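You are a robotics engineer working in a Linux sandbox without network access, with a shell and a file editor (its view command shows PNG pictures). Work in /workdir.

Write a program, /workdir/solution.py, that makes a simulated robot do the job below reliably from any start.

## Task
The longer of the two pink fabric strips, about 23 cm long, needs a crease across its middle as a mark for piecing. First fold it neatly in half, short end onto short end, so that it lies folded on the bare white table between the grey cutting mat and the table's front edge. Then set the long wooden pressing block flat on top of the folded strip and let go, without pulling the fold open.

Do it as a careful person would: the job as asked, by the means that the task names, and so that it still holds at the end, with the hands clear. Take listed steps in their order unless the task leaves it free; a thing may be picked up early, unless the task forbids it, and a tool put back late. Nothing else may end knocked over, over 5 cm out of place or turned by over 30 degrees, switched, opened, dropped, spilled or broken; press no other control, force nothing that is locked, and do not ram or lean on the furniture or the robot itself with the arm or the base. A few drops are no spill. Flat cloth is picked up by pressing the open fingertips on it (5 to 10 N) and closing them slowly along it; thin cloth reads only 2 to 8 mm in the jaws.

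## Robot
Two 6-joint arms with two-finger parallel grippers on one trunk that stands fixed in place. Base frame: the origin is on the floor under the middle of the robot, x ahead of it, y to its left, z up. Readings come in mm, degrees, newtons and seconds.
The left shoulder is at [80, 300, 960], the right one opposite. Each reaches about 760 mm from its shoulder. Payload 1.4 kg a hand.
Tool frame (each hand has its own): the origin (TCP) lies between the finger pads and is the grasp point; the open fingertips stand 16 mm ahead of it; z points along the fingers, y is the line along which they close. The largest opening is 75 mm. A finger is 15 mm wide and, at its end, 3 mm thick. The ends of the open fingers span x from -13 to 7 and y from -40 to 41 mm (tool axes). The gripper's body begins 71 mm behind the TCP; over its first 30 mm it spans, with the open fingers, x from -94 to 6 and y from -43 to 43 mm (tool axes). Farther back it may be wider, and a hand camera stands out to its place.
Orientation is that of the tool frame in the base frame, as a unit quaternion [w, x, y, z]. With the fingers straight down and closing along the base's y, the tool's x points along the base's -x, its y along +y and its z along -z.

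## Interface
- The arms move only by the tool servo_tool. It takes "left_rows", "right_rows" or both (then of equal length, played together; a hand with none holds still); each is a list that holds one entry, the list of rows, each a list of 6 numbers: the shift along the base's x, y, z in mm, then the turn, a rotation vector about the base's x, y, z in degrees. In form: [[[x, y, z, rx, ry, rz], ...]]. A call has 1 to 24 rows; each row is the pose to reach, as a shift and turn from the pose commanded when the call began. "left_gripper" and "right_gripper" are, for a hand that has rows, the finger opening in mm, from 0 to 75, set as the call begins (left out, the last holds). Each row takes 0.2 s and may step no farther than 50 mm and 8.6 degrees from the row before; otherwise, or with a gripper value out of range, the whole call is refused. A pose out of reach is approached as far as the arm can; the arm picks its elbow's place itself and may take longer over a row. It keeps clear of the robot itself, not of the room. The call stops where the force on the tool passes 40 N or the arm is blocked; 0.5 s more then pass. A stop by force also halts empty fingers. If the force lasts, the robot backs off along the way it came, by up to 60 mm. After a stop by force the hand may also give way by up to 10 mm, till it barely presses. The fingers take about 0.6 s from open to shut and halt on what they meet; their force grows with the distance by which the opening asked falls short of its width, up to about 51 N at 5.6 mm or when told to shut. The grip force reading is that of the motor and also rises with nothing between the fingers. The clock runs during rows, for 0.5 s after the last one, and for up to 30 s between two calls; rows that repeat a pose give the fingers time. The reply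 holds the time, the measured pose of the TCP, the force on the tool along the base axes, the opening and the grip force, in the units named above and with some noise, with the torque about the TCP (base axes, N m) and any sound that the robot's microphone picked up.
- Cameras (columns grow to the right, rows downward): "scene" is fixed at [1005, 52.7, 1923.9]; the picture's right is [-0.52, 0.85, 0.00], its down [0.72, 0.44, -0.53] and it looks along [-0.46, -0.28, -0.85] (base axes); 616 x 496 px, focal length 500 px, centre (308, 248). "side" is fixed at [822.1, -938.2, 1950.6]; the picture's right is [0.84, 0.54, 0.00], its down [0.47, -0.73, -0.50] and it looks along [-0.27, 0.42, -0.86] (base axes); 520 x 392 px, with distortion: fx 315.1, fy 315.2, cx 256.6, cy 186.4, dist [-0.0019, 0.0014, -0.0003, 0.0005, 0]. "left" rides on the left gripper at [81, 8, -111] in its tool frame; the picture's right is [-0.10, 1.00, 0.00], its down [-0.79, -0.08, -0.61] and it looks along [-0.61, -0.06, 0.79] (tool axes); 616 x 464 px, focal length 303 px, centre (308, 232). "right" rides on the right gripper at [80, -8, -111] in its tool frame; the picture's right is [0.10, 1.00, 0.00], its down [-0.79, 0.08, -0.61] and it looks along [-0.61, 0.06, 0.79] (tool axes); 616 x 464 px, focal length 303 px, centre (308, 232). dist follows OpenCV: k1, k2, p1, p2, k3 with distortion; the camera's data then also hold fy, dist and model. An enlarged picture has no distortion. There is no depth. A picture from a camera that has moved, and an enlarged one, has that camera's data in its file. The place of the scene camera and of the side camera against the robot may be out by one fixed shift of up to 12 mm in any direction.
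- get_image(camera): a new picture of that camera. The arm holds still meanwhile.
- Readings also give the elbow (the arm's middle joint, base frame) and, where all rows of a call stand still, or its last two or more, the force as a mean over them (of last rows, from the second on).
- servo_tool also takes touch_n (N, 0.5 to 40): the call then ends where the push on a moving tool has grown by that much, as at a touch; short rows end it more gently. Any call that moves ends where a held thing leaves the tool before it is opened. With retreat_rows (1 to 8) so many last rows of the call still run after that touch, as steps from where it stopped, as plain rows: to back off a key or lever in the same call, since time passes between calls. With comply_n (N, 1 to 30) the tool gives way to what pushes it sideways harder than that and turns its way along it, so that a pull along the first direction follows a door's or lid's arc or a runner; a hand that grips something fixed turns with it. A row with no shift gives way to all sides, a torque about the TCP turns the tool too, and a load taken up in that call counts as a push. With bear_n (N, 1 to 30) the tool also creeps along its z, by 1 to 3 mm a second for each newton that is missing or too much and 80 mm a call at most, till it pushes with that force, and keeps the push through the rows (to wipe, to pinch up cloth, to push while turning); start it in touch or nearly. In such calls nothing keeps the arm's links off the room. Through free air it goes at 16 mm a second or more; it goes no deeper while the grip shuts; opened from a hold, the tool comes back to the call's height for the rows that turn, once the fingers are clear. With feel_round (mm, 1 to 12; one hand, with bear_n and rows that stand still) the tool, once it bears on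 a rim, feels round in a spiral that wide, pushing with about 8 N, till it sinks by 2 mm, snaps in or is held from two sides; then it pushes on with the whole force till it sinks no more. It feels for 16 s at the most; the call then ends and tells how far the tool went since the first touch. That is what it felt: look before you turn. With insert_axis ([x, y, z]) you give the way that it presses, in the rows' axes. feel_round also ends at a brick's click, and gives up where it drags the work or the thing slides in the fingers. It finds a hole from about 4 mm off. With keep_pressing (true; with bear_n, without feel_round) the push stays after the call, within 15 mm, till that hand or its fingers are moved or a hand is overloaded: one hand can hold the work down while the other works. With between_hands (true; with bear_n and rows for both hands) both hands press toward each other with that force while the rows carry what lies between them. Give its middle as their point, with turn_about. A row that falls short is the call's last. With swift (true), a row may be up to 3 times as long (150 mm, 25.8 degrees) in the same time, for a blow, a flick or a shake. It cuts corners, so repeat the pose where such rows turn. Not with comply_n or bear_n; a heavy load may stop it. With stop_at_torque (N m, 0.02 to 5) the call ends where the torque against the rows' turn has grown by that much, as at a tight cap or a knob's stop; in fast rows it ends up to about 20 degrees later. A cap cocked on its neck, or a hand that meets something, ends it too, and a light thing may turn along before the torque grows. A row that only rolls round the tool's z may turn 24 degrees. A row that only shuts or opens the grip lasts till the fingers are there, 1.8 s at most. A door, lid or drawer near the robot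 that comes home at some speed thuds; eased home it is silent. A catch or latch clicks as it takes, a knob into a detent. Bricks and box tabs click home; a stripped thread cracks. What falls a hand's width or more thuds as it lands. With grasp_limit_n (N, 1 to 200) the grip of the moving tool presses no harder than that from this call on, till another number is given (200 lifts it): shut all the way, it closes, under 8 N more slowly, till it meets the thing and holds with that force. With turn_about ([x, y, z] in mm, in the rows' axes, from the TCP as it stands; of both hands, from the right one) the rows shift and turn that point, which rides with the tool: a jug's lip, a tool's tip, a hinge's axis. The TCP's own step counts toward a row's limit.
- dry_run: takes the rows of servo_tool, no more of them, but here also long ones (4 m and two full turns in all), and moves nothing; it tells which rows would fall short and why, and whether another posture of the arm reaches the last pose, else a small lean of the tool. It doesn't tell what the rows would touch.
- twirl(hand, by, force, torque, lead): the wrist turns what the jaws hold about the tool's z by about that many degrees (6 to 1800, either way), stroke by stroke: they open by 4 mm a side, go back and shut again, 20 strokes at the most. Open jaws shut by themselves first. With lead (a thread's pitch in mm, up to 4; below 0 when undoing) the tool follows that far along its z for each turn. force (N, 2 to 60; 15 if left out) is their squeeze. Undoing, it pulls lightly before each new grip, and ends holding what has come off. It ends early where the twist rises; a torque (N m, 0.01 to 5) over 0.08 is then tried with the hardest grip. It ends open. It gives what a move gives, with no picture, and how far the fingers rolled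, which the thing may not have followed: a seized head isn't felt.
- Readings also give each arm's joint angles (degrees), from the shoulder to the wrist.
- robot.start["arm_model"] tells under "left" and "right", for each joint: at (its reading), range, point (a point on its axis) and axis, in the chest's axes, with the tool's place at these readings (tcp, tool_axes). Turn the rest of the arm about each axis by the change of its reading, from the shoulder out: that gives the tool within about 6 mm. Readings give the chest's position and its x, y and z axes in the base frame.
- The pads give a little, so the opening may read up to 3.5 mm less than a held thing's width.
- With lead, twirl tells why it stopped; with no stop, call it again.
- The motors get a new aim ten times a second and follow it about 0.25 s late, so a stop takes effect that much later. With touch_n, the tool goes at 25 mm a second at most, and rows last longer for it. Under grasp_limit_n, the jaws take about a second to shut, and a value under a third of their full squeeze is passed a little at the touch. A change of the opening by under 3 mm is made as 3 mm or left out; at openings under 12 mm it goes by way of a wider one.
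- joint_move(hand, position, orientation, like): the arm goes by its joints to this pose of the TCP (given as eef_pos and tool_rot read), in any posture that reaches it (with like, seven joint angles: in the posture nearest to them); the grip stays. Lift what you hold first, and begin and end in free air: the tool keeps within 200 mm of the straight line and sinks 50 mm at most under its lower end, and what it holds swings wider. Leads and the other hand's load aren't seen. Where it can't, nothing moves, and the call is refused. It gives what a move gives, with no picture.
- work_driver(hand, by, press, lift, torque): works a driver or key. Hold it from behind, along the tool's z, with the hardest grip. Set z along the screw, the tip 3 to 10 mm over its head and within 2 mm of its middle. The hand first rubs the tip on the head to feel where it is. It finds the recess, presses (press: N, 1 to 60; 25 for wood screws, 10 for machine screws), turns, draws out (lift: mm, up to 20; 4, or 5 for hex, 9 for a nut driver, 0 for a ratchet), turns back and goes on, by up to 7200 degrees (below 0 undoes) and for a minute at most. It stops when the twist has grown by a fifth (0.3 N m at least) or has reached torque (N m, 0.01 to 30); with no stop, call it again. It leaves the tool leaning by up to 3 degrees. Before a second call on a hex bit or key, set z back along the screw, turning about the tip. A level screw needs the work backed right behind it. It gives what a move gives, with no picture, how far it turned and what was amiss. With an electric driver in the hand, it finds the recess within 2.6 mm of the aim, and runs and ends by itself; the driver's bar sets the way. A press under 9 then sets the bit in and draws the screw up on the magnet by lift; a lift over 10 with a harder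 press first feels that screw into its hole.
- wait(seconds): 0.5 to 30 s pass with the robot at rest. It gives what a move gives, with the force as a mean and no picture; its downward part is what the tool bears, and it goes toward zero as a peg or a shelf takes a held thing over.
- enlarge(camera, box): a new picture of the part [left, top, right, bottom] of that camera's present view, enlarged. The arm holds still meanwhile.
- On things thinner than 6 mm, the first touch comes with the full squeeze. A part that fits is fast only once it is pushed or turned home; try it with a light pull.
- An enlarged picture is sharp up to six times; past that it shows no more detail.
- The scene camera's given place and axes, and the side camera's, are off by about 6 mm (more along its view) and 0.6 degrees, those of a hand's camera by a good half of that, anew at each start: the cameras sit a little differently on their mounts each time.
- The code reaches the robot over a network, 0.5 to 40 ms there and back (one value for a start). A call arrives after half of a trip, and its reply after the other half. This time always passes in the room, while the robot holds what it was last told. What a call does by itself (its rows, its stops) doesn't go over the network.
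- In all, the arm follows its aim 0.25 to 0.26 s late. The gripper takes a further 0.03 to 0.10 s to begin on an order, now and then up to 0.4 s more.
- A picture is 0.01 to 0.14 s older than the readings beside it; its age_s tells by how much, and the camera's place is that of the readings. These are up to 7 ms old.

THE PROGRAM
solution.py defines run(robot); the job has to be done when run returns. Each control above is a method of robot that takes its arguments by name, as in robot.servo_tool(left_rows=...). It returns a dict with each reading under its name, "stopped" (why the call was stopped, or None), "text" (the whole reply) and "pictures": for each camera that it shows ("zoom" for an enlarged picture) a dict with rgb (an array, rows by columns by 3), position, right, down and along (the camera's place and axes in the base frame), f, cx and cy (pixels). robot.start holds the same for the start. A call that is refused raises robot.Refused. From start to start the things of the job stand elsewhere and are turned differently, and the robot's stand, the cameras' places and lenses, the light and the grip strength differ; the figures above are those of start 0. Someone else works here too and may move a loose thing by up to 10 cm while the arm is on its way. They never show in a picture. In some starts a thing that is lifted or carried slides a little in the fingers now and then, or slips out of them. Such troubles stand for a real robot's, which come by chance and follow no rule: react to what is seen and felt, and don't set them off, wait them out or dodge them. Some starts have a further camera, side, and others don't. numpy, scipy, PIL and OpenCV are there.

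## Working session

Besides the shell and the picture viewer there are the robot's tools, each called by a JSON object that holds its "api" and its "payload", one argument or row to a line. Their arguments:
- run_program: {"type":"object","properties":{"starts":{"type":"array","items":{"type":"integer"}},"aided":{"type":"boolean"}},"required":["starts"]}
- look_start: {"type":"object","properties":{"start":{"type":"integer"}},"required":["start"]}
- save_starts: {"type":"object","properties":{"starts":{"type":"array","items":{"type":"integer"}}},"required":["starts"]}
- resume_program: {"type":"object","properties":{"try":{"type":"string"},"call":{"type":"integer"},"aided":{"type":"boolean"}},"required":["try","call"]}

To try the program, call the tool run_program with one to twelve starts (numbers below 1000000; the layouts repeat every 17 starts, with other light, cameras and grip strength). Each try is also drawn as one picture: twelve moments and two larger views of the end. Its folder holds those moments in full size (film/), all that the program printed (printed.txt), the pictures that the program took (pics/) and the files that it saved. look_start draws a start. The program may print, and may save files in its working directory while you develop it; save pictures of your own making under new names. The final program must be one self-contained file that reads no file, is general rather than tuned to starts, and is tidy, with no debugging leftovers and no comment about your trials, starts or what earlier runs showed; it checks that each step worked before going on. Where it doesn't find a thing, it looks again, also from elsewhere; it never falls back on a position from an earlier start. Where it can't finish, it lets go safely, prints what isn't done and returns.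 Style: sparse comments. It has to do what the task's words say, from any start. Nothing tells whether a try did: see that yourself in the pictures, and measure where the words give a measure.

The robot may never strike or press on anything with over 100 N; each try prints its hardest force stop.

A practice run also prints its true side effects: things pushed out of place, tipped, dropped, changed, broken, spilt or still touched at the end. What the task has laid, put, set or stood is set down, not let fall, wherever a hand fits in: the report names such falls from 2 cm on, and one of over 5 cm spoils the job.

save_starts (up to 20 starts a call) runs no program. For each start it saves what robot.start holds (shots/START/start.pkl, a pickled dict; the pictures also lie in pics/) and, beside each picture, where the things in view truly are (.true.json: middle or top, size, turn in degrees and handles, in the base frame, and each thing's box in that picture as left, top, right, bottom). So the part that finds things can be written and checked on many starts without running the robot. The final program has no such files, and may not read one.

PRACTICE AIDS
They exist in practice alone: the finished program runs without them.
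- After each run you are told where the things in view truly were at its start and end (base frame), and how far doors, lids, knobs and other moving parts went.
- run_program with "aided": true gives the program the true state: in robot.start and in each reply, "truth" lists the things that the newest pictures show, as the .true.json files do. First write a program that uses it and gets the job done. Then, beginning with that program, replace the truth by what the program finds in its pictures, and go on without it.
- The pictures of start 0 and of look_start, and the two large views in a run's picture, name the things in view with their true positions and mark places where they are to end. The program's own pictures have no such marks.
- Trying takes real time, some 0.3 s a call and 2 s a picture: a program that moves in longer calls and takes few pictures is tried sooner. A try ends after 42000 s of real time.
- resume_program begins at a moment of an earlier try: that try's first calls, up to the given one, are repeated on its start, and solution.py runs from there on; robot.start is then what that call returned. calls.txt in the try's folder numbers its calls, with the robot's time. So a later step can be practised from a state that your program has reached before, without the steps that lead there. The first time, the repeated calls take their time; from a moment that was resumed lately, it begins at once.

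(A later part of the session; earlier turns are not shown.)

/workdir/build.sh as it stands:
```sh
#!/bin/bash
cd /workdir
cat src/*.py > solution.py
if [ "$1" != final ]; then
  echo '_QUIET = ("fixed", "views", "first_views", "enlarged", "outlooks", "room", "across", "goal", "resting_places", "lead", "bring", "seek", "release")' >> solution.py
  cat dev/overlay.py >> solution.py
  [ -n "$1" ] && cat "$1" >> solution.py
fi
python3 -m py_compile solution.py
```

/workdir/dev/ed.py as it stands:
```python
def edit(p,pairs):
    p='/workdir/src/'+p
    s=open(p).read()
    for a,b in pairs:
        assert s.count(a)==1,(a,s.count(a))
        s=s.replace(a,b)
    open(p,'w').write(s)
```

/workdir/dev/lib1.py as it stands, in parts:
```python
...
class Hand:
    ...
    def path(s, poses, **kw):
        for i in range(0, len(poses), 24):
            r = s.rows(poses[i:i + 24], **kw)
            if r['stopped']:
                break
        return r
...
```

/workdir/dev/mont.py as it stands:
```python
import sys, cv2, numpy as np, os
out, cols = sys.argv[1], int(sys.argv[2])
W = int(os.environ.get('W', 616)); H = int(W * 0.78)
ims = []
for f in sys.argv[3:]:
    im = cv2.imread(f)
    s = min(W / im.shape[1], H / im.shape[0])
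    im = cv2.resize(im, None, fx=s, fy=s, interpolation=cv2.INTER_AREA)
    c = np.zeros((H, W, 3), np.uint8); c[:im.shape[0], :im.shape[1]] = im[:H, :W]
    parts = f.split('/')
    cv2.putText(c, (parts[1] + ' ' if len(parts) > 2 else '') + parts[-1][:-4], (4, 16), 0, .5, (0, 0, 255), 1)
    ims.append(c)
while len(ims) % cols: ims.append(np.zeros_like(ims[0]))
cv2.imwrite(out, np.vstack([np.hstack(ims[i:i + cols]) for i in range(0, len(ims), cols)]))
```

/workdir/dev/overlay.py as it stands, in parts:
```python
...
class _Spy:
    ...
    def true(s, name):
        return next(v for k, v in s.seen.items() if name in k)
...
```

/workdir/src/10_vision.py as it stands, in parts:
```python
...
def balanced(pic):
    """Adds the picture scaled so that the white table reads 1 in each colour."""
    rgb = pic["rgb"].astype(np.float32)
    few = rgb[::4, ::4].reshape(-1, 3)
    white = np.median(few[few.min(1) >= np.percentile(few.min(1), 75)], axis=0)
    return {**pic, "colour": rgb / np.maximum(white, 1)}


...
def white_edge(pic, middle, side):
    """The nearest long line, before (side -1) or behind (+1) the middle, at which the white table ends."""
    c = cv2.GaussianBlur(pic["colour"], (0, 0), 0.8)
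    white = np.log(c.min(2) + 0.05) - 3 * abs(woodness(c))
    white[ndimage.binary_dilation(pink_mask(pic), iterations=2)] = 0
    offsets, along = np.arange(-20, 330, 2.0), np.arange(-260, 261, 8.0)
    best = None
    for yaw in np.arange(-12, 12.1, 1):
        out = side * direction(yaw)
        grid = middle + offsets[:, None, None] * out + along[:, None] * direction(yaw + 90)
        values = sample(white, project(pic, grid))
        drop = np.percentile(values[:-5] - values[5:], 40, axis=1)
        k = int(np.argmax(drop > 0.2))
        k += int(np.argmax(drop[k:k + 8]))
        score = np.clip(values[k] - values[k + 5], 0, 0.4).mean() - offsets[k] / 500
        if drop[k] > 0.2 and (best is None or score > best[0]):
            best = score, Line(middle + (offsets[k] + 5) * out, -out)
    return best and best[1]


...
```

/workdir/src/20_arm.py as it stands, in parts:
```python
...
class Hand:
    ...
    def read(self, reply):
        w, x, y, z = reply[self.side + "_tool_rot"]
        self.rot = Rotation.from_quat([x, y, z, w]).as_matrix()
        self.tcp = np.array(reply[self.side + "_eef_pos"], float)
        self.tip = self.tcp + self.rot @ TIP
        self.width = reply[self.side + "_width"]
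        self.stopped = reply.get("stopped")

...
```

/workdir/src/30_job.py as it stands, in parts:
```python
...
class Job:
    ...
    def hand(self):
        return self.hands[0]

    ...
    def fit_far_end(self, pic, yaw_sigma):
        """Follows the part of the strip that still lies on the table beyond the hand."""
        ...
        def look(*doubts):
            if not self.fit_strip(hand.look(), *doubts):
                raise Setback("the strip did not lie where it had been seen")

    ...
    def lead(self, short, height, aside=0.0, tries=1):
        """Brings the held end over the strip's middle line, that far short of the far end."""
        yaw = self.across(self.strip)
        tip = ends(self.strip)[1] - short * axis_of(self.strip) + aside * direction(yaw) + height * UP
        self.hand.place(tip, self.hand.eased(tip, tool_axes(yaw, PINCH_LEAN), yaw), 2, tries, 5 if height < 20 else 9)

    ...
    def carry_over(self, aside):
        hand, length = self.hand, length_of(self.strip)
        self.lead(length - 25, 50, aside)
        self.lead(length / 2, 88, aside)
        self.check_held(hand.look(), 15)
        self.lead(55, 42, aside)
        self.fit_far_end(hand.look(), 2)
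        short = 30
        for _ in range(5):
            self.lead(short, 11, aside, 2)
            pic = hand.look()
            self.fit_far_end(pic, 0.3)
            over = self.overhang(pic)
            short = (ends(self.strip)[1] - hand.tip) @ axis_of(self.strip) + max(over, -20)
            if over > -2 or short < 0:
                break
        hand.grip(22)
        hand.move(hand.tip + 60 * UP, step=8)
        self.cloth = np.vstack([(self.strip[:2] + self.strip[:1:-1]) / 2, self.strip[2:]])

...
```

```bash
cd /workdir && cat runs/020_start4/log.txt | cut -c1-220 | head -120; ls runs/020_start4; ls runs/020_start4/pics | head -80; cat dev/overlay.py
```

```text
> open_strip -> None 
  #1 get_image scene
    TRUE long pink ([[458, -436, 880], [520, -425, 880], [482, -204, 880], [420, -207, 880]], 880)
    TRUE wooden pr ([492, -92, 900], -103, 0)
> open_strip -> None 
  #2 t=2.4 r n=8 d=[136.6 163.9  -1.5   0.7 -25.    0.4] g=75.0 b=None tcp=[373.1, -300.4, 1035.1] F=[-2.7, -1.4, 0.4] w=75.0/0.1  
  #3 get_image right
  #4 get_image scene
> open_strip -> [[491.0, -206.9, 885.8], [427.7, -208.9, 885.8], [464.7, -439.1, 885.8], [529.5, -430.5, 885.8]] 
> open_strip -> None 
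  #5 t=3.8 r n=3 d=[ 78.6 -25.3 -18.7  -1.1  11.1   9.4] g=75.0 b=None tcp=[448.0, -323.0, 1016.5] F=[-10.3, 2.3, -6.0] w=75.0/0.0  
  #6 get_image right
> fit_strip -> True ends=([460.0, -208.4, 880.4], [497.7, -435.3, 880.4]) skew=[ 0.2 -0.5  0.3] tip=[ 451.9 -322.5 1001. ]
> study_cloth -> (pic, mask) 
> white_edge -> ([155.9, -321.9, 880.4], [1.0, 0.0, 0.0]) 
> white_edge -> ([555.9, -321.9, 880.4], [-1.0, -0.0, -0.0]) 
> find_block -> Block([482.2, -118.2, 880.4] yaw -104.6 tilt [ 0. -0.] s 0.74) 
> seek_block -> None 
> survey -> None 
  #7 t=5.1 r n=1 d=[ 4.5 -3.2 -5.4  0.4  0.8 -0.3] g=75.0 b=None tcp=[454.0, -326.2, 1010.6] F=[-7.5, 1.6, -4.6] w=75.0/0.0  
  #8 get_image right
> fit_strip -> True ends=([459.6, -208.1, 879.7], [497.4, -435.0, 879.7]) skew=[ 0.3 -0.5  0.3] tip=[ 457.6 -325.6  995. ]
> study_cloth -> (pic, mask) 
  #9 t=6.3 r n=3 d=[ 32.5 -50.7 -50.2  -0.4   1.8  -0.3] g=26.0 b=None tcp=[485.8, -376.6, 964.1] F=[-11.9, 0.9, -4.1] w=26.4/0.0  
    TRUE pink rule ([[834, -579, 885], [860, -610, 884], [868, -610, 885], [838, -575, 885]], 885)
  #10 get_image right
> fit_strip -> True ends=([495.1, -433.2, 877.7], [457.3, -206.4, 877.7]) skew=[0.9 0.2 0.3] tip=[ 488.9 -376.1  948.4]
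  #11 t=8.0 r n=5 d=[  6.6 -48.  -52.7   0.2  -0.5   0.2] g=None b=None tcp=[495.8, -426.8, 912.1] F=[1.0, 0.4, 1.6] w=26.4/0.0  
  #12 t=8.7 r n=1 d=[-3.4  2.2 -0.7  0.3  0.5  0.4] g=None b=None tcp=[492.6, -425.4, 908.3] F=[6.3, -1.2, 2.1] w=26.4/0.2  
  #13 get_image right
> fit_strip -> True ends=([492.2, -434.9, 879.6], [454.4, -208.0, 879.6]) skew=[1.3 0.6 0.4] tip=[ 495.8 -424.8  892.6]
  #14 t=9.7 r n=1 d=[-3.2 -0.7 -2.1 -0.6 -0.4 -0. ] g=None b=None tcp=[488.6, -423.9, 900.4] F=[10.4, -2.4, 0.8] w=26.4/0.1  
  #15 t=10.4 r n=1 d=[ 0.8 -2.2  5.8 -0.6 -0.9 -0.5] g=None b=None tcp=[488.3, -424.3, 901.1] F=[4.6, -0.7, -1.9] w=26.4/0.1  
  #16 t=12.2 r n=6 d=[0. 0. 0. 0. 0. 0.] g=None b=7.0 tcp=[488.9, -424.7, 899.6] F=[8.72, -2.19, 3.0] w=26.4/0.3  
  #17 t=13.9 r n=6 d=[0. 0. 0. 0. 0. 0.] g=None b=7.0 tcp=[488.9, -424.6, 899.0] F=[7.08, -1.93, 7.59] w=26.4/0.1  
  #18 get_image right
> fit_strip -> True ends=([490.0, -435.6, 881.9], [452.2, -208.7, 881.9]) skew=[ 2.  -0.3  0.6] tip=[ 492.8 -424.3  883.5]
  #19 t=17.0 r n=8 d=[0. 0. 0. 0. 0. 0.] g=0.0 b=7.0 tcp=[488.1, -423.1, 899.0] F=[5.32, -0.84, 9.37] w=1.5/50.3  
    TRUE long pink ([[463, -430, 887], [515, -424, 880], [455, -227, 880], [394, -238, 880]], 900)
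> pinch -> 4.62 ends=([490.0, -435.6, 881.9], [452.2, -208.7, 881.9]) skew=[ 2.  -0.3  0.6] tip=[ 492.2 -422.6  883.5]
  #20 t=18.4 r n=4 d=[ 0.   0.  28.5  0.   0.   0. ] g=None b=None tcp=[480.4, -421.4, 907.7] F=[-5.7, 0.7, -1.5] w=1.5/49.7  
    TRUE long pink ([[455, -431, 896], [508, -421, 887], [456, -225, 880], [394, -233, 880]], 906)
  #21 t=20.1 r n=6 d=[ -3.3 -41.1   0.    0.    0.    0. ] g=None b=None tcp=[477.4, -463.9, 908.1] F=[-6.6, 3.9, -1.3] w=1.5/50.1  
    TRUE long pink ([[452, -472, 896], [504, -466, 887], [454, -262, 880], [392, -271, 880]], 906)
> make_room -> None 
  #22 t=21.9 r n=5 d=[ 6.8 12.6 39.5 -0.9  1.6 -0.2] g=None b=None tcp=[483.2, -453.4, 948.4] F=[-11.8, 3.4, -5.1] w=1.5/50.3  
    TRUE long pink ([[456, -464, 937], [510, -456, 927], [456, -272, 880], [394, -279, 880]], 946)
  #23 t=24.8 r n=12 d=[-13.9  90.9  37.2  -0.6  -0.1  -0.2] g=None b=None tcp=[472.2, -364.2, 977.9] F=[7.7, -2.6, 2.4] w=1.5/49.8  
    TRUE long pink ([[449, -383, 966], [497, -371, 956], [458, -271, 880], [395, -275, 880]], 973)
  #24 get_image right
> fit_far_end -> True ends=([477.0, -499.3, 881.9], [432.2, -273.7, 881.9]) skew=[ 2.  -0.3  0.6] tip=[ 475.1 -364.2  962.2]
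> check_held -> None 
  #25 t=26.8 r n=7 d=[-27.9  37.4 -38.3  -0.3  -0.7   2.1] g=None b=None tcp=[441.7, -325.4, 942.3] F=[5.6, -1.0, 1.5] w=1.5/50.3  
    TRUE long pink ([[419, -344, 931], [468, -330, 920], [458, -271, 880], [395, -275, 880]], 939)
  #26 get_image right
> fit_far_end -> True ends=([476.6, -497.7, 881.9], [430.8, -272.3, 881.9]) skew=[ 2.  -0.3  0.6] tip=[ 444.7 -325.3  926.6]
  #27 t=29.3 r n=9 d=[ -3.5  24.6 -33.7  -0.   -0.5   0.2] g=None b=None tcp=[438.3, -300.4, 908.5] F=[4.1, -0.5, 0.9] w=1.5/50.1  
    TRUE long pink ([[414, -319, 898], [464, -297, 885], [459, -271, 880], [396, -275, 880]], 907)
  #28 get_image right
> fit_far_end -> True ends=([475.8, -496.9, 881.9], [430.0, -271.5, 881.9]) skew=[ 2.  -0.3  0.6] tip=[ 441.4 -300.3  892.8]
> overhang -> 15.19 
  #29 t=31.1 r n=5 d=[0. 0. 0. 0. 0. 0.] g=22.0 b=None tcp=[437.9, -300.5, 908.3] F=[4.99, -0.51, 0.71] w=21.6/0.1  
    TRUE long pink ([[409, -311, 920], [464, -295, 897], [459, -271, 880], [396, -275, 880]], 920)
  #30 t=33.3 r n=8 d=[ 0.  0. 60.  0.  0.  0.] g=None b=None tcp=[437.5, -299.9, 965.0] F=[-1.3, -1.5, -2.6] w=21.6/0.0  
    TRUE long pink ([[388, -275, 889], [446, -263, 893], [459, -271, 880], [396, -275, 880]], 893)
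> carry_over -> None 
> tend_strip -> None 
> step -> False 
  #31 t=34.2 r n=2 d=[-13.9 -31.    5.    0.5  -1.7  -0.3] g=75.0 b=None tcp=[426.6, -330.9, 973.2] F=[7.5, -1.0, 2.4] w=75.0/0.2  
  #32 get_image right
> study_cloth -> (pic, mask) 
> judge_fold -> True mid=[ 440.9 -320.5  882. ] yaw=106.6 L=0.7 W=6.2
> tend_strip -> None 
> step -> False 
> plan -> ((right, 75.44, 10, 0, 0), [440.9, -320.5, 882.0], 31.11) 
  #33 t=37.1 r n=11 d=[ 40.9 156.9   4.5  -0.9   3.2  64.5] g=75.0 b=None tcp=[466.6, -176.9, 982.2] F=[-9.2, -3.3, -5.1] w=75.0/0.1  
  #34 get_image right
> find_block -> Block([496.6, -79.8, 882.8] yaw -103.7 tilt [0.9 2.8] s 0.97) 
> see_block -> [12.1, 34.5, -2.4] Block([494.3, -83.7, 878.0] yaw -103.8 tilt [0. 0.] s 0.97) skew=[0.1 1.9 0.6]
> view_block -> 36.65 
> plan -> ((right, 76.23, 10, 0, 0), [440.9, -320.5, 882.0], 30.33) 
  #35 t=38.5 r n=2 d=[13.3 36.4 -4.6  2.1 -0.7  1.2] g=75.0 b=None tcp=[478.9, -139.9, 979.4] F=[-11.1, -5.3, -5.0] w=75.0/0.0  
  #36 get_image right
> find_block -> Block([494.0, -83.4, 879.1] yaw -103.9 tilt [0.5 0.5] s 0.97) 
> see_block -> [-1.2, -0.3, 0.7] Block([493.2, -83.9, 878.6] yaw -103.9 tilt [0. 0.] s 0.97) skew=[-0.   2.5  0.6]
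> view_block -> 1.38 
> plan -> ((right, 76.09, 10, 0, 0), [440.9, -320.5, 882.0], 30.46) 
  #37 t=40.3 r n=4 d=[ 10.2  41.9 -30.1  -1.3   0.1  -0.6] g=None b=None tcp=[488.5, -95.9, 949.2] F=[-13.0, -6.6, -5.8] w=75.0/0.1  
  #38 t=41.1 r n=1 d=[ 0.6 -2.1  0.1 -0.6 -0.5 -0.2] g=None b=None tcp=[489.2, -98.5, 944.6] F=[-12.7, -5.8, -4.7] w=75.0/0.1  
  #39 get_image right
> find_block -> Block([493.4, -81.7, 880.4] yaw -103.8 tilt [ 0.8 -0.4] s 0.97) 
> see_block -> [-0.3, 2.7, 1.9] Block([492.9, -81.2, 880.5] yaw -103.8 tilt [ 0. -0.] s 0.97) skew=[0.8 2.9 0.6]
  #40 t=42.9 r n=4 d=[  0.4   7.5 -17.4  -0.1  -1.3  -0. ] g=None b=None tcp=[490.3, -91.5, 923.6] F=[6.1, 2.7, 2.7] w=75.0/0.1  
  #41 t=44.0 r n=3 d=[  0.1   3.6 -14.4  -0.1  -0.7  -0.1] g=None b=None tcp=[490.9, -88.0, 907.1] F=[5.9, 1.5, 1.4] w=75.0/0.0  
  #42 t=46.0 r n=6 d=[0. 0. 0. 0. 0. 0.] g=0.0 b=None tcp=[489.3, -88.5, 907.5] F=[-0.68, -0.92, 0.2] w=59.4/49.9  
> take_block -> None 
  #43 t=48.9 r n=5 d=[ 0.  -0.  31.5  0.   0.1  0. ] g=None b=None tcp=[492.1, -87.9, 948.2] F=[-0.5, -0.5, -0.2] w=0.0/38.7  stopped in row 5 (right hand): the held thing left the tool; the commanded pose is now the mea
    TRUE wooden pr ([493, -94, 900], -104, 0)
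! carry_block: Setback('the right arm was stopped in row 5 (right hand): the held thing left the tool; the commanded pose is now the measured one')
  #44 t=50.6 r n=5 d=[0. 0. 0. 0. 0. 0.] g=20.0 b=None tcp=[492.1, -88.0, 948.1] F=[-1.35, -0.98, -0.72] w=20.1/0.0  
  #45 t=51.9 r n=3 d=[-0.   0.  29.5  0.   0.   0. ] g=None b=None tcp=[511.0, -77.7, 971.8] F=[1.7, -0.2, -3.0] w=20.1/0.2 REACH 
> let_go -> None 
  #46 t=56.5 r n=20 d=[-275.8 -384.8   62.8    5.5   10.8 -118.6] g=75.0 b=None tcp=[215.8, -469.8, 1035.5] F=[-1.3, 1.0, -1.4] w=75.0/0.1  
  #47 get_image scene
> find_block -> Block([482.8, -122.1, 882.0] yaw -104.6 tilt [ 0. -0.] s 0.75) 
> seek_block -> None 
  #48 t=59.3 r n=10 d=[206.3 146.  -65.4  -7.5 -10.6  53.6] g=75.0 b=None tcp=[418.4, -328.3, 970.3] F=[-7.5, -0.5, -1.8] w=75.0/0.0  
  #49 get_image right
> study_cloth -> (pic, mask) 
> judge_fold -> True mid=[ 435.5 -320.6  882. ] yaw=107.4 L=1.0 W=2.8
> tend_strip -> None 
> step -> False 
> plan -> ((right, 75.38, 10, 0, 0), [435.5, -320.6, 882.0], 32.04) 
  #50 t=62.2 r n=11 d=[ 48.8 149.7   7.3  -4.2   1.1  64.5] g=75.0 b=None tcp=[468.0, -178.5, 978.7] F=[-6.1, -2.9, -3.1] w=75.0/0.1  
  #51 get_image right
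> find_block -> Block([494.8, -84.8, 879.0] yaw -103.9 tilt [-0.5  0.1] s 0.97) 
> see_block -> [12.6, 37.0, -3.2] Block([495.4, -85.1, 878.8] yaw -103.9 tilt [-0.  0.] s 0.97) skew=[0.4 2.6 0.6]
> view_block -> 39.21 
> plan -> ((right, 76.05, 10, 0, 0), [435.5, -320.6, 882.0], 31.36) 
  #52 t=63.6 r n=2 d=[12.6 36.6 -1.1  0.5  1.5  0.8] g=75.0 b=None tcp=[482.7, -142.9, 979.5] F=[-10.8, -3.7, -5.6] w=75.0/0.2  
calls.txt
film
film.png
log.txt
pics
pics.pkl
printed.txt
replies.pkl
solution.py
000_left.json
000_left.png
000_right.json
000_right.png
000_scene.json
000_scene.png
000_side.json
000_side.png
001_scene.json
001_scene.png
003_right.json
003_right.png
004_scene.json
004_scene.png
006_right.json
006_right.png
008_right.json
008_right.png
010_right.json
010_right.png
014_right.json
014_right.png
020_right.json
020_right.png
027_right.json
027_right.png
030_right.json
030_right.png
032_right.json
032_right.png
037_right.json
037_right.png
039_right.json
039_right.png
042_right.json
042_right.png
045_right.json
045_right.png
056_scene.json
056_scene.png
058_right.json
058_right.png
061_right.json
061_right.png
063_right.json
063_right.png
066_right.json
066_right.png
070_right.json
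070_right.png
076_right.json
076_right.png
078_right.json
078_right.png
080_right.json
080_right.png
083_right.json
083_right.png
085_right.json
085_right.png
087_right.json
087_right.png
089_right.json
089_right.png
092_right.json
092_right.png
100_right.json
100_right.png
104_scene.json
104_scene.png


# ======== dev overlay ========
import pickle as _pickle, time as _time, traceback as _tb
np.set_printoptions(precision=1, suppress=True, linewidth=220)
_F = open("log.txt", "w")
_PICS = []
_REPLAY = None
import os as _os
def variant(robot, starts):
    xs = [_pickle.load(open(f"/workdir/shots/{n}/start.pkl", "rb"))["pictures"]["scene"]["position"] for n in starts]
    return int(np.argmin(np.linalg.norm(np.array(xs) - robot.start["pictures"]["scene"]["position"], axis=1)))
def log(*a):
    print(*a, file=_F, flush=True)
def _short(v):
    if isinstance(v, dict): return "pic"
    if isinstance(v, Hand): return v.side
    if isinstance(v, Block): return f"Block({_short(v.foot)} yaw {yaw_of(v):.1f} tilt {np.degrees(np.cross(UP, v.axes[:, 2])) @ v.axes[:, :2]} s {v.score:.2f})"
    if isinstance(v, np.ndarray) and v.dtype == bool: return "mask"
    if isinstance(v, np.ndarray): return str(v.round(1).tolist()) if v.size <= 12 and v.shape != (3, 3) else "arr"
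    if isinstance(v, (float, np.floating)): return f"{v:.2f}"
    if isinstance(v, (tuple, list)): return "(" + ", ".join(_short(x) for x in v[:8]) + ")"
    return str(v)
def _trace(owner, name, extra=None):
    f = owner[name] if isinstance(owner, dict) else getattr(owner, name, None)
    if f is None: return
    def g(*a, **k):
        try:
            r = f(*a, **k)
        except Exception as e:
            if not getattr(e, "told", 0):
                e.told = 1
                log(f"! {name}: {e!r}" if isinstance(e, (Setback, Unfinished)) else _tb.format_exc())
                print(f"! {name}: {e!r}"[:130])
            raise
        log(f"> {name} -> {_short(r)}", extra(*a) if extra else "")
        return r
    if isinstance(owner, dict): owner[name] = g
    else: setattr(owner, name, g)
class _Spy:
    def __init__(s, robot):
        s.r, s.start, s.Refused, s.n, s.seen = robot, robot.start, robot.Refused, 0, {}
        s.old, s.all = [], []
        if _REPLAY:
            s.start, old = _pickle.load(open(f"/workdir/runs/{_REPLAY[0]}/replies.pkl", "rb"))
            s.old = old[:_REPLAY[1]]
    def true(s, name):
        return next(v for k, v in s.seen.items() if name in k)
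    def __getattr__(s, name):
        def call(**k):
            if s.n < len(s.old):
                r = s.old[s.n]
            else:
                r = getattr(s.r, name)(**k)
            s.n += 1
            s.all.append(r)
            s.last = r
            if name == "servo_tool":
                side = "right" if "right_rows" in k else "left"
                rows = k[side + "_rows"][0]
                log(f"  #{s.n} t={r['time']} {side[0]} n={len(rows)} d={np.array(rows[-1])} g={k.get(side + '_gripper')} b={k.get('bear_n')} tcp={r[side + '_eef_pos']} F={r.get(side + '_mean force', r[side + '_wrist_force'])} w={r[side + '_width']}/{r[side + '_finger_force']}",
                    "REACH" if "out of reach" in r["text"] else "", (r["stopped"] or "")[:110])
            elif name != "wait":
                log(f"  #{s.n} {name} {k.get('camera')}")
            for o in r.get("truth") or []:
                d = (o.get("own_corners"), o["top_z"]) if "pink" in o["name"] else (o["centre"], o["yaw"], o["tilt"]) if "clapper" in o["name"] else None
                if d and s.seen.get(o["name"]) != d:
                    s.seen[o["name"]] = d
                    log("    TRUE", o["name"][:9], str(d).replace(".0", ""))
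            return r
        return call
_look = Hand.look
def _look2(self):
    pic = _look(self)
    _PICS.append((self.robot.n, {k: v for k, v in pic.items() if k != "colour"}, self.tip, self.axes, self.width))
    return pic
Hand.look = _look2
for _n in ("find_block", "open_strip", "white_edge", "held_block"):
    _trace(globals(), _n)
for _n in [n for n in vars(Job) if callable(getattr(Job, n)) and not n.startswith("_") and n not in _QUIET]:
    _trace(Job, _n, (lambda j, *a: f"ends={_short(ends(j.strip))} skew={j.hand.skew} tip={j.hand.tip}") if _n.startswith("fit") or _n == "pinch"
           else (lambda j, h: f"{_short(j.block)} skew={h.skew}") if _n == "see_block"
           else (lambda j, *a: f"mid={j.cloth.mean(0)} yaw={heading(axis_of(j.cloth)):.1f} L={length_of(j.cloth) - length_of(j.strip) / 2:.1f} W={width_of(j.cloth) - width_of(j.strip):.1f}") if _n == "judge_fold" else None)
_run = run
def run(robot):
    t = _time.process_time()
    spy = _Spy(robot)
    try:
        _run(spy)
    finally:
        _pickle.dump((dict(spy.start), spy.all), open("replies.pkl", "wb"))
        log("cwd", _os.getcwd())
        log("cpu", round(_time.process_time() - t, 1))
        _pickle.dump(_PICS, open("pics.pkl", "wb"))
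```

```bash
cd /workdir && W=460 python3 dev/mont.py tmp/m.png 3 runs/020_start4/pics/{000_scene,020_right,030_right,032_right,037_right,058_right}.png; grep -n "TRUE long" runs/020_start4/log.txt | tail -12 | cut -c1-200; cat dev/summ.py
```

```text
39:    TRUE long pink ([[463, -430, 887], [515, -424, 880], [455, -227, 880], [394, -238, 880]], 900)
42:    TRUE long pink ([[455, -431, 896], [508, -421, 887], [456, -225, 880], [394, -233, 880]], 906)
44:    TRUE long pink ([[452, -472, 896], [504, -466, 887], [454, -262, 880], [392, -271, 880]], 906)
47:    TRUE long pink ([[456, -464, 937], [510, -456, 927], [456, -272, 880], [394, -279, 880]], 946)
49:    TRUE long pink ([[449, -383, 966], [497, -371, 956], [458, -271, 880], [395, -275, 880]], 973)
54:    TRUE long pink ([[419, -344, 931], [468, -330, 920], [458, -271, 880], [395, -275, 880]], 939)
58:    TRUE long pink ([[414, -319, 898], [464, -297, 885], [459, -271, 880], [396, -275, 880]], 907)
63:    TRUE long pink ([[409, -311, 920], [464, -295, 897], [459, -271, 880], [396, -275, 880]], 920)
65:    TRUE long pink ([[388, -275, 889], [446, -263, 893], [459, -271, 880], [396, -275, 880]], 893)
174:    TRUE long pink ([[387, -273, 887], [444, -259, 888], [459, -271, 880], [396, -275, 880]], 888)
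177:    TRUE long pink ([[386, -274, 880], [446, -256, 882], [460, -273, 880], [398, -276, 880]], 882)
182:    TRUE long pink ([[385, -274, 880], [446, -256, 881], [460, -273, 880], [398, -276, 880]], 881)
import sys,glob,re,ast,numpy as np
for pat in sys.argv[1:]:
  for r in sorted(glob.glob(f'/workdir/runs/{pat}_*'),key=lambda r:int(r.split('start')[-1])):
    L=open(r+'/log.txt').read().splitlines()
    c=[l for l in L if 'TRUE long' in l]; b=[l for l in L if 'TRUE wooden' in l]
    n=int(r.split('start')[-1])
    out=f"{r.split('/')[-1]} L{n%17:<2}"
    if c and b:
        q,top=ast.literal_eval(c[-1].split('pink ')[1]); q=np.array(q,float)[:,:2]
        ctr,yaw,tilt=ast.literal_eval(b[-1].split('pr ')[1])
        d=np.linalg.norm(q[0]-q[3]),np.linalg.norm(q[1]-q[2])
        a=np.array([np.cos(np.radians(yaw)),np.sin(np.radians(yaw))]); e=q.mean(0)-np.array(ctr[:2]); a*=np.sign(a@e)
        over=(q[:2].mean(0)-q[2:].mean(0))@a; s=np.array([-a[1],a[0]])
        out+=f" corners {d[0]:.0f},{d[1]:.0f} w {np.linalg.norm(q[0]-q[1]):.0f}/{np.linalg.norm(q[2]-q[3]):.0f} 01-23 along {over:+.0f} side {(q[:2].mean(0)-q[2:].mean(0))@s:+.0f} top {top} | blk z{ctr[2]} tilt {tilt} along {57.5-e@a:+.0f} side {e@s:+.0f} |"
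    out+=" J:"+" ".join(re.sub(r'.*-> (\w)\w* .*(L=\S+) (W=\S+)',r'\1 \2 \3',l) for l in L if l.startswith('> judge_fold'))
    out+=" pinch%d"%sum(l.startswith('> pinch') for l in L)+" take%d"%sum(l.startswith('> take_block') for l in L)
    if any(' l n=' in l for l in L): out+=" LEFT"
    if any('REACH' in l for l in L): out+=" REACH%d"%sum('REACH' in l for l in L)
    print(out)
```

View /workdir/tmp/m.png

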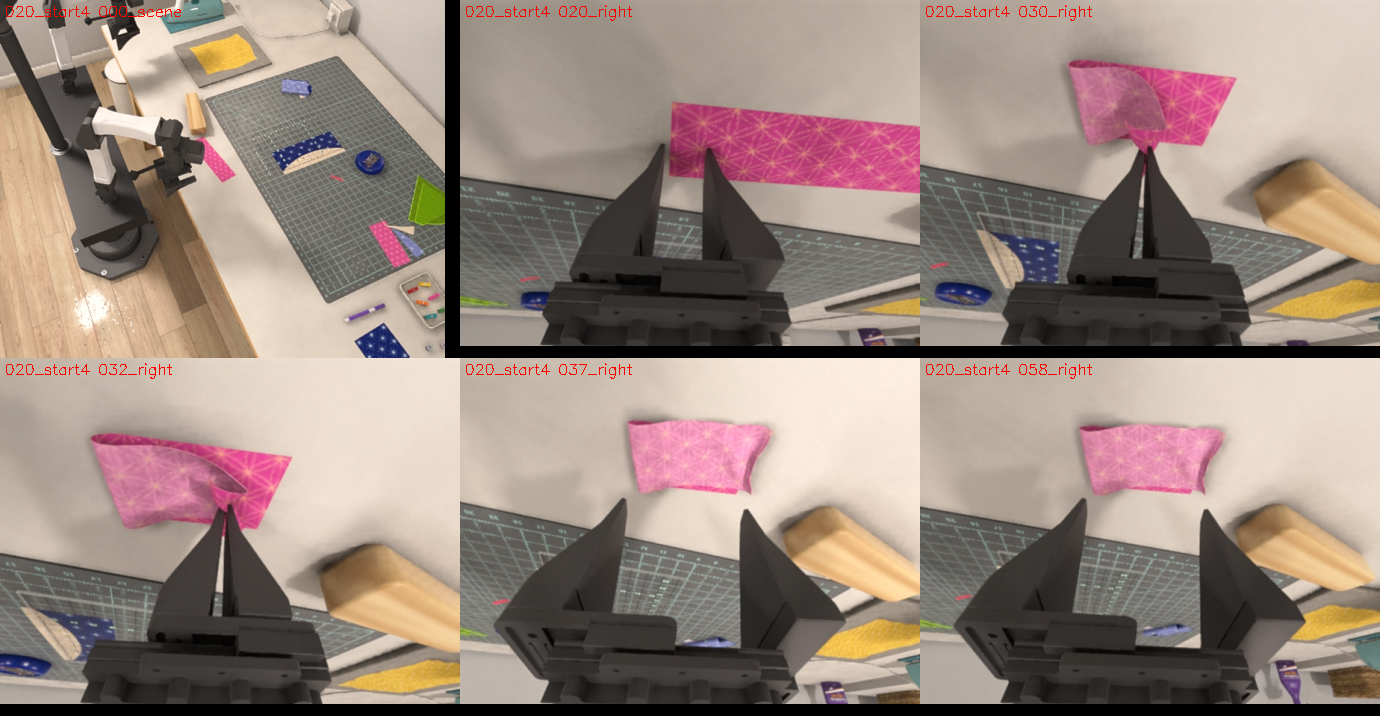

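```bash
cd /workdir && cat dev/over.py; python3 dev/summ.py 017 018 019 020 | cut -c1-200; for r in runs/01[789]_* runs/020_*; do echo $r $(grep -h "^> pinch\|^> overhang" $r/log.txt | awk '{print $2,$4}' | tr '\n' ' '); done
```

```text
import sys,glob,re,ast,numpy as np
for pat in sys.argv[1:]:
  for r in sorted(glob.glob(f'/workdir/runs/{pat}_*'),key=lambda r:int(r.split('start')[-1])):
    L=open(r+'/log.txt').read().splitlines()
    out=r.split('/')[-1]+' '
    for i,l in enumerate(L):
        if l.startswith('> overhang'):
            m=re.search(r'ends=(\(.*\)) skew.*tip=\[(.*)\]',L[i-1]); e=np.array(ast.literal_eval(m[1])); t=np.array(m[2].split(),float)
            a=e[1]-e[0]; a/=np.linalg.norm(a)
            out+=f"(s{(e[1]-t)@a:.0f} h{t[2]-e[1][2]:.0f} o{float(l.split()[3]):.1f}) "
        if l.startswith('> judge_fold'):
            c=[x for x in L[:i] if 'TRUE long' in x]
            if c:
                q,top=ast.literal_eval(c[-1].split('pink ')[1]); q=np.array(q,float)
                out+=f"| rel {(q[:2].mean(0)-q[2:].mean(0))@a:+.0f} z{q[:2,2].mean()-880:.0f}/{top-880} "+re.search(r'L=\S+',l)[0]
    c=[x for x in L if 'TRUE long' in x]
    if c:
        q,top=ast.literal_eval(c[-1].split('pink ')[1]); q=np.array(q,float)
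        out+=f" | end {(q[:2].mean(0)-q[2:].mean(0))@a:+.0f} w{np.linalg.norm(q[0]-q[1]):.0f}"
    print(out)
017_start221 L0  corners 14,6 w 63/63 01-23 along -10 side -1 top 881 | blk z901 tilt 0 along -0 side -2 | J:T L=3.5 W=0.8 pinch1 take1
017_start222 L1  corners 11,7 w 63/63 01-23 along -8 side -4 top 881 | blk z901 tilt 0 along -7 side -5 | J:T L=2.6 W=2.0 pinch1 take1
017_start223 L2  corners 15,9 w 61/62 01-23 along +6 side -10 top 892 | blk z900 tilt 0 along -23 side -78 | J:T L=1.9 W=1.4 pinch1 take0 REACH1
017_start224 L3  corners 17,7 w 43/62 01-23 along -8 side -3 top 881 | blk z901 tilt 0 along +5 side -1 | J:T L=1.1 W=1.6 pinch1 take1 REACH2
017_start225 L4  corners 12,6 w 64/63 01-23 along -8 side -3 top 881 | blk z901 tilt 0 along +0 side +2 | J:T L=2.7 W=1.4 pinch1 take1
017_start226 L5  corners 11,6 w 63/63 01-23 along -8 side -2 top 881 | blk z901 tilt 0 along -5 side +1 | J:T L=3.2 W=1.6 pinch1 take1
017_start227 L6  corners 9,1 w 64/63 01-23 along -5 side -0 top 881 | blk z901 tilt 0 along -1 side +3 | J:T L=2.3 W=1.5 pinch1 take1
017_start228 L7  corners 14,6 w 63/63 01-23 along -10 side -2 top 881 | blk z901 tilt 0 along -4 side -2 | J:T L=2.5 W=1.3 pinch1 take1 REACH1
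017_start229 L8  corners 13,6 w 63/62 01-23 along -9 side -2 top 881 | blk z901 tilt 0 along -5 side -1 | J:T L=3.0 W=0.9 pinch1 take1
018_start223 L2  corners 6,1 w 64/62 01-23 along -2 side +1 top 881 | blk z901 tilt 0 along +2 side -3 | J:T L=-0.2 W=-0.3 pinch1 take1 REACH2
018_start224 L3  corners 4,11 w 63/62 01-23 along +7 side -2 top 881 | blk z901 tilt 0 along -3 side -3 | J:T L=-3.4 W=-0.6 T L=-3.8 W=-1.8 T L=-3.7 W=-2.2 pinch1 take4 LEFT REACH6
018_start230 L9  corners 2,10 w 62/63 01-23 along +6 side -1 top 881 | blk z901 tilt 0 along -13 side +4 | J:T L=-1.9 W=-0.9 pinch1 take1 REACH3
018_start231 L10 corners 6,1 w 63/63 01-23 along -3 side +0 top 881 | blk z901 tilt 0 along -5 side +1 | J:T L=0.0 W=-1.1 pinch1 take1 REACH2
018_start232 L11 corners 3,11 w 63/62 01-23 along +7 side -1 top 884 | blk z901 tilt 0 along -7 side +6 | J:T L=-2.6 W=-0.7 pinch1 take1 REACH3
018_start233 L12 corners 12,11 w 64/62 01-23 along +1 side +9 top 881 | blk z901 tilt 0 along +9 side +4 | J:F L=51.7 W=-0.1 T L=-1.8 W=2.3 pinch1 take1
018_start234 L13 corners 4,11 w 64/63 01-23 along +7 side -3 top 881 | blk z901 tilt 0 along -0 side -4 | J:T L=-4.2 W=-1.1 pinch1 take1 REACH2
018_start235 L14 corners 13,25 w 58/62 01-23 along -18 side +3 top 881 | blk z901 tilt 0 along +11 side -5 | J:T L=1.8 W=1.6 T L=1.2 W=-0.9 pinch2 take2
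018_start236 L15 corners 5,6 w 64/62 01-23 along +1 side +1 top 881 | blk z901 tilt 0 along +2 side +2 | J:T L=-1.2 W=-0.2 pinch1 take1
018_start237 L16 corners 2,9 w 63/63 01-23 along +3 side +1 top 881 | blk z901 tilt 0 along +5 side -2 | J:T L=-1.3 W=-0.4 pinch1 take1
019_start240 L2  corners 2,4 w 63/62 01-23 along +1 side +1 top 881 | blk z901 tilt 0 along +1 side -1 | J:T L=-2.2 W=-1.4 pinch1 take1
019_start241 L3  corners 4,12 w 63/62 01-23 along +7 side +3 top 881 | blk z901 tilt 0 along -11 side -0 | J:T L=1.3 W=-0.4 pinch2 take1
019_start242 L4  corners 9,3 w 63/62 01-23 along -6 side -1 top 881 | blk z901 tilt 0 along +3 side +5 | J:T L=1.3 W=1.5 pinch1 take1
019_start243 L5  corners 4,1 w 62/62 01-23 along -2 side -1 top 881 | blk z901 tilt 0 along -1 side +2 | J:T L=-0.9 W=1.3 pinch1 take1 REACH1
019_start244 L6  corners 10,3 w 63/62 01-23 along -6 side -1 top 882 | blk z901 tilt 0 along -0 side +6 | J:T L=2.1 W=1.7 pinch1 take1
019_start245 L7  corners 9,4 w 62/62 01-23 along -3 side +3 top 881 | blk z901 tilt 0 along -6 side -2 | J:T L=0.8 W=-0.5 pinch1 take1 REACH1
019_start246 L8  corners 1,3 w 62/63 01-23 along +1 side -1 top 881 | blk z901 tilt 0 along -5 side +0 | J:T L=-2.0 W=1.1 pinch1 take1
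019_start247 L9  corners 3,12 w 62/62 01-23 along +6 side +3 top 881 | blk z901 tilt 0 along +4 side -5 | J:T L=-1.8 W=-1.5 pinch2 take1
019_start248 L10 corners 4,4 w 63/62 01-23 along +0 side +0 top 881 | blk z901 tilt 0 along -3 side -1 | J:T L=-0.8 W=0.3 pinch1 take1
019_start249 L11 corners 3,12 w 63/62 01-23 along +7 side +0 top 881 | blk z901 tilt 0 along -7 side +5 | J:T L=-2.9 W=-1.9 pinch1 take1
019_start250 L12 corners 5,11 w 62/62 01-23 along +8 side -3 top 881 | blk z901 tilt 0 along -3 side +4 | J:T L=-2.6 W=1.7 pinch1 take1
019_start251 L13 corners 5,4 w 63/63 01-23 along -1 side -1 top 881 | blk z901 tilt 0 along -3 side -1 | J:T L=-1.4 W=2.3 T L=-1.7 W=1.0 pinch1 take2
020_start4 L4  corners 13,22 w 64/62 01-23 along +13 side +10 top 881 | blk z901 tilt 0 along -8 side -5 | J:T L=0.7 W=6.2 T L=1.0 W=2.8 pinch1 take2 REACH1
020_start13 L13 corners 1,10 w 63/62 01-23 along +5 side +1 top 881 | blk z901 tilt 0 along -10 side -0 | J:T L=-4.6 W=0.6 pinch1 take1
020_start105 L3  corners 3,6 w 63/62 01-23 along +2 side +1 top 881 | blk z901 tilt 0 along -6 side -1 | J:T L=-2.3 W=-0.8 pinch1 take1
020_start122 L3  corners 0,10 w 63/63 01-23 along +5 side +0 top 881 | blk z901 tilt 0 along +4 side -1 | J:T L=-3.1 W=-0.7 pinch1 take1
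020_start131 L12 corners 11,4 w 62/63 01-23 along -8 side -2 top 881 | blk z901 tilt 0 along +2 side +2 | J:T L=2.2 W=1.8 pinch1 take1
020_start138 L2  corners 8,3 w 62/62 01-23 along -3 side +2 top 881 | blk z901 tilt 0 along +0 side -3 | J:T L=-0.2 W=-1.1 pinch1 take1
runs/017_start221 pinch 2.52 overhang -2.88 overhang -2.81 overhang -2.73 overhang -1.89
runs/017_start222 pinch 2.04 overhang 0.15
runs/017_start223 pinch 2.88 overhang 0.04
runs/017_start224 pinch 1.47 overhang -2.44 overhang -2.87 overhang -2.91 overhang -3.73 overhang 0.23
runs/017_start225 pinch 2.05 overhang -3.62 overhang -4.27 overhang -3.52 overhang -2.99 overhang -0.99
runs/017_start226 pinch 1.16 overhang -3.54 overhang -3.02 overhang -3.34 overhang -3.82 overhang -1.46
runs/017_start227 pinch 1.93 overhang -4.66 overhang -4.03 overhang -4.40 overhang -2.48 overhang -0.82
runs/017_start228 pinch 2.51 overhang 0.57
runs/017_start229 pinch 1.88 overhang -1.09
runs/018_start223 pinch 1.38 overhang -2.77 overhang -1.01
runs/018_start224 pinch 1.67 overhang -2.90 overhang -3.45 overhang -3.38 overhang 4.05
runs/018_start230 pinch 1.64 overhang -5.21 overhang -4.06 overhang 0.39
runs/018_start231 pinch 1.70 overhang -4.64 overhang -0.84
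runs/018_start232 pinch 1.75 overhang -9.27 overhang -0.89
runs/018_start233 pinch 2.79 overhang -13.35 overhang -2.08 overhang -0.37
runs/018_start234 pinch 0.99 overhang -7.24 overhang -2.42 overhang 1.96
runs/018_start235 pinch 1.52 pinch 9.77 overhang -4.10 overhang -4.95 overhang -1.07
runs/018_start236 pinch 2.24 overhang -5.69 overhang -4.11 overhang -0.15
runs/018_start237 pinch 1.75 overhang -7.17 overhang -4.54 overhang -1.17
runs/019_start240 pinch 0.03 overhang 2.76
runs/019_start241 pinch 2.85 pinch -0.30 overhang -6.84 overhang -6.34 overhang 0.26
runs/019_start242 pinch 1.82 overhang -4.37 overhang -1.26
runs/019_start243 pinch -0.11 overhang 2.60
runs/019_start244 pinch 2.08 overhang -1.52
runs/019_start245 pinch 1.97 overhang -2.42 overhang -0.57
runs/019_start246 pinch 4.58 overhang 3.45
runs/019_start247 pinch 1.20 pinch -1.36 overhang -6.42 overhang -3.43 overhang 1.33
runs/019_start248 pinch 1.26 overhang -2.44 overhang 0.41
runs/019_start249 pinch 1.51 overhang -5.20 overhang -3.14 overhang 2.11
runs/019_start250 pinch 0.24 overhang -6.03 overhang -3.93 overhang 1.14
runs/019_start251 pinch 2.48 overhang 0.04
runs/020_start105 pinch 0.96 overhang -4.08 overhang -4.23 overhang -4.09 overhang 0.69
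runs/020_start122 pinch 2.16 overhang -4.22 overhang -2.93 overhang 1.17
runs/020_start13 pinch -0.01 overhang -5.31 overhang -2.00 overhang 4.93
runs/020_start131 pinch 1.44 overhang -1.08
runs/020_start138 pinch 1.49 overhang -2.21 overhang -0.95
runs/020_start4 pinch 4.62 overhang 15.19
```

```bash
cd /workdir && cat tmp/t15.py; cat dev/p_replay.py dev/p_noside.py; ls shots | tr '\n' ' '; python3 - <<'E'
import json
d=json.load(open('/workdir/shots/4/pics/000_scene.true.json')) if __import__('os').path.exists('/workdir/shots/4/pics/000_scene.true.json') else None
print(str(d)[:1500])
E
```

```text
import pickle,numpy as np
exec(open('src/10_vision.py').read())
front=Line(np.array([301.,-316,880]),X)
for n in list(range(20))+list(range(100,140)):
    s=pickle.load(open(f'shots/{n}/start.pkl','rb')); p=balanced(s['pictures']['scene'])
    q=open_strip(p); m=np.array([470,-318+{8:-50,12:50}.get(n%17,0),880.])
    f,b=white_edge(p,m,-1),white_edge(p,m,1); k=find_block(p,880,f or front)
    bad=[w for w,c in (('strip',q is None),('z',q is not None and abs(q[0,2]-880)>22),('front',f is None or abs(f.point[0]-300)>25),('mat',b is None or abs(b.point[0]-566)>25),('block',k is None or k.score<0.65)) if c]
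    if bad: print(n,bad,None if q is None else q[0,2].round(),f and f.point.round(),b and b.point.round(),k and round(k.score,2))
_S = int(_os.getcwd().split("start")[-1].split("_")[0].split("/")[0])
_REPLAY = {210: ("013_start210", 52), 212: ("013_start212", 48), 205: ("013_start205", 66)}[_S]
_init = Job.__init__
def _init2(self, robot):
    _init(self, robot)
    self.cameras = ["scene"]
Job.__init__ = _init2
0 1 10 100 101 102 103 104 105 106 107 108 109 11 110 111 112 113 114 115 116 117 118 119 12 120 121 122 123 124 125 126 127 128 129 13 130 131 132 133 134 135 136 137 138 139 14 15 16 17 18 19 2 3 4 5 6 7 8 9 {'time_s': 0.0, 'things': [{'name': 'long pink fabric strip', 'centre': [470.0, -318.0, 880.0], 'corners': [[520.0, -425.0, 880.0], [482.0, -204.0, 880.0], [420.0, -207.0, 880.0], [458.0, -436.0, 880.0]], 'top_z': 880.0, 'own_corners': [[458.0, -436.0, 880.0], [520.0, -425.0, 880.0], [482.0, -204.0, 880.0], [420.0, -207.0, 880.0]], 'lies_open': 1.0, 'box': [271, 189, 328, 253]}, {'name': 'cutting table front strip', 'top': [425.0, -500.0, 880.0], 'size': [1100.0, 230.0], 'yaw': -90.0}, {'name': 'wooden pressing clapper', 'centre': [492.0, -92.0, 900.0], 'size': [200.0, 67.0, 40.0], 'yaw': -103.0, 'tilt': 0, 'foot_top_z': [880.0, 920.0], 'box': [257, 128, 286, 188]}]}
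```

```bash
cd /workdir && PYTHONPATH=dev python3 - <<'E'
from ed import edit
edit('10_vision.py',[('''        drop = np.percentile(values[:-5] - values[5:], 40, axis=1)
''','''        # Stretches that the arm hides are dark on both sides and tell nothing.
        falls = np.where(values[:-5] > -0.7, values[:-5] - values[5:], np.nan)
        falls[np.isnan(falls).mean(1) > 0.7] = 0
        drop = np.nanpercentile(falls, 30, axis=1)
''')])
E
cat > tmp/t16.py <<'E'
import pickle,numpy as np,json,sys
from multiprocessing import Pool
exec(open('src/10_vision.py').read())
def one(n):
    s=pickle.load(open(f'shots/{n}/start.pkl','rb')); out=[]
    th={t['name']:t for t in json.load(open(f'shots/{n}/pics/000_scene.true.json'))['things']}
    if 'long pink fabric strip' not in th or 'cutting table front strip' not in th: return n,[('no truth',)]
    m=np.array(th['long pink fabric strip']['centre']); band=th['cutting table front strip']
    for cam in ('scene','side'):
        if cam not in s['pictures']: continue
        p=balanced(s['pictures'][cam]); f,b=white_edge(p,m,-1),white_edge(p,m,1)
        out.append((cam, None if f is None else round(f.point[0]-band['top'][0]+115), None if b is None else round(b.point[0]-band['top'][0]-115)))
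    return n,out
with Pool(4) as P:
    R=P.map(one,list(range(20))+list(range(100,140)))
v=np.array([[np.nan if x is None else x for x in o[1:]] for n,out in R for o in out if len(o)==3],float)
med=np.nanmedian(v,0); print(med)
for n,out in R:
    for o in out:
        if len(o)<3 or any(x is None or abs(x-m)>25 for x,m in zip(o[1:],med)): print(n,o)
E
nproc; time python3 tmp/t16.py
```

```text
2
[-3. 25.]
12 ('scene', 23, 43)
19 ('scene', 23, 47)
105 ('scene', 33, 55)
real	0m25.900s
user	0m49.497s
sys	0m0.734s
```

```bash
cd /workdir && PYTHONPATH=dev python3 - <<'E'
from ed import edit
edit('30_job.py',[('''        self.lead(55, 42, aside)
        self.fit_far_end(hand.look(), 2)
        short = 30
        for _ in range(5):
''','''        self.lead(62, 42, aside)
        self.fit_far_end(hand.look(), 2)
        short = 42
        for _ in range(8):
'''),
('''            if over > -2 or short < 0:
                break
''','''            if over > 7:
                self.lead(length / 2, 88, aside)
                self.lead(short + 28, 42, aside)
                short += 8
            elif over > -2 or short < 0:
                break
''')])
E
./build.sh dev/p_noside.py
```

```text
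(no output)
```

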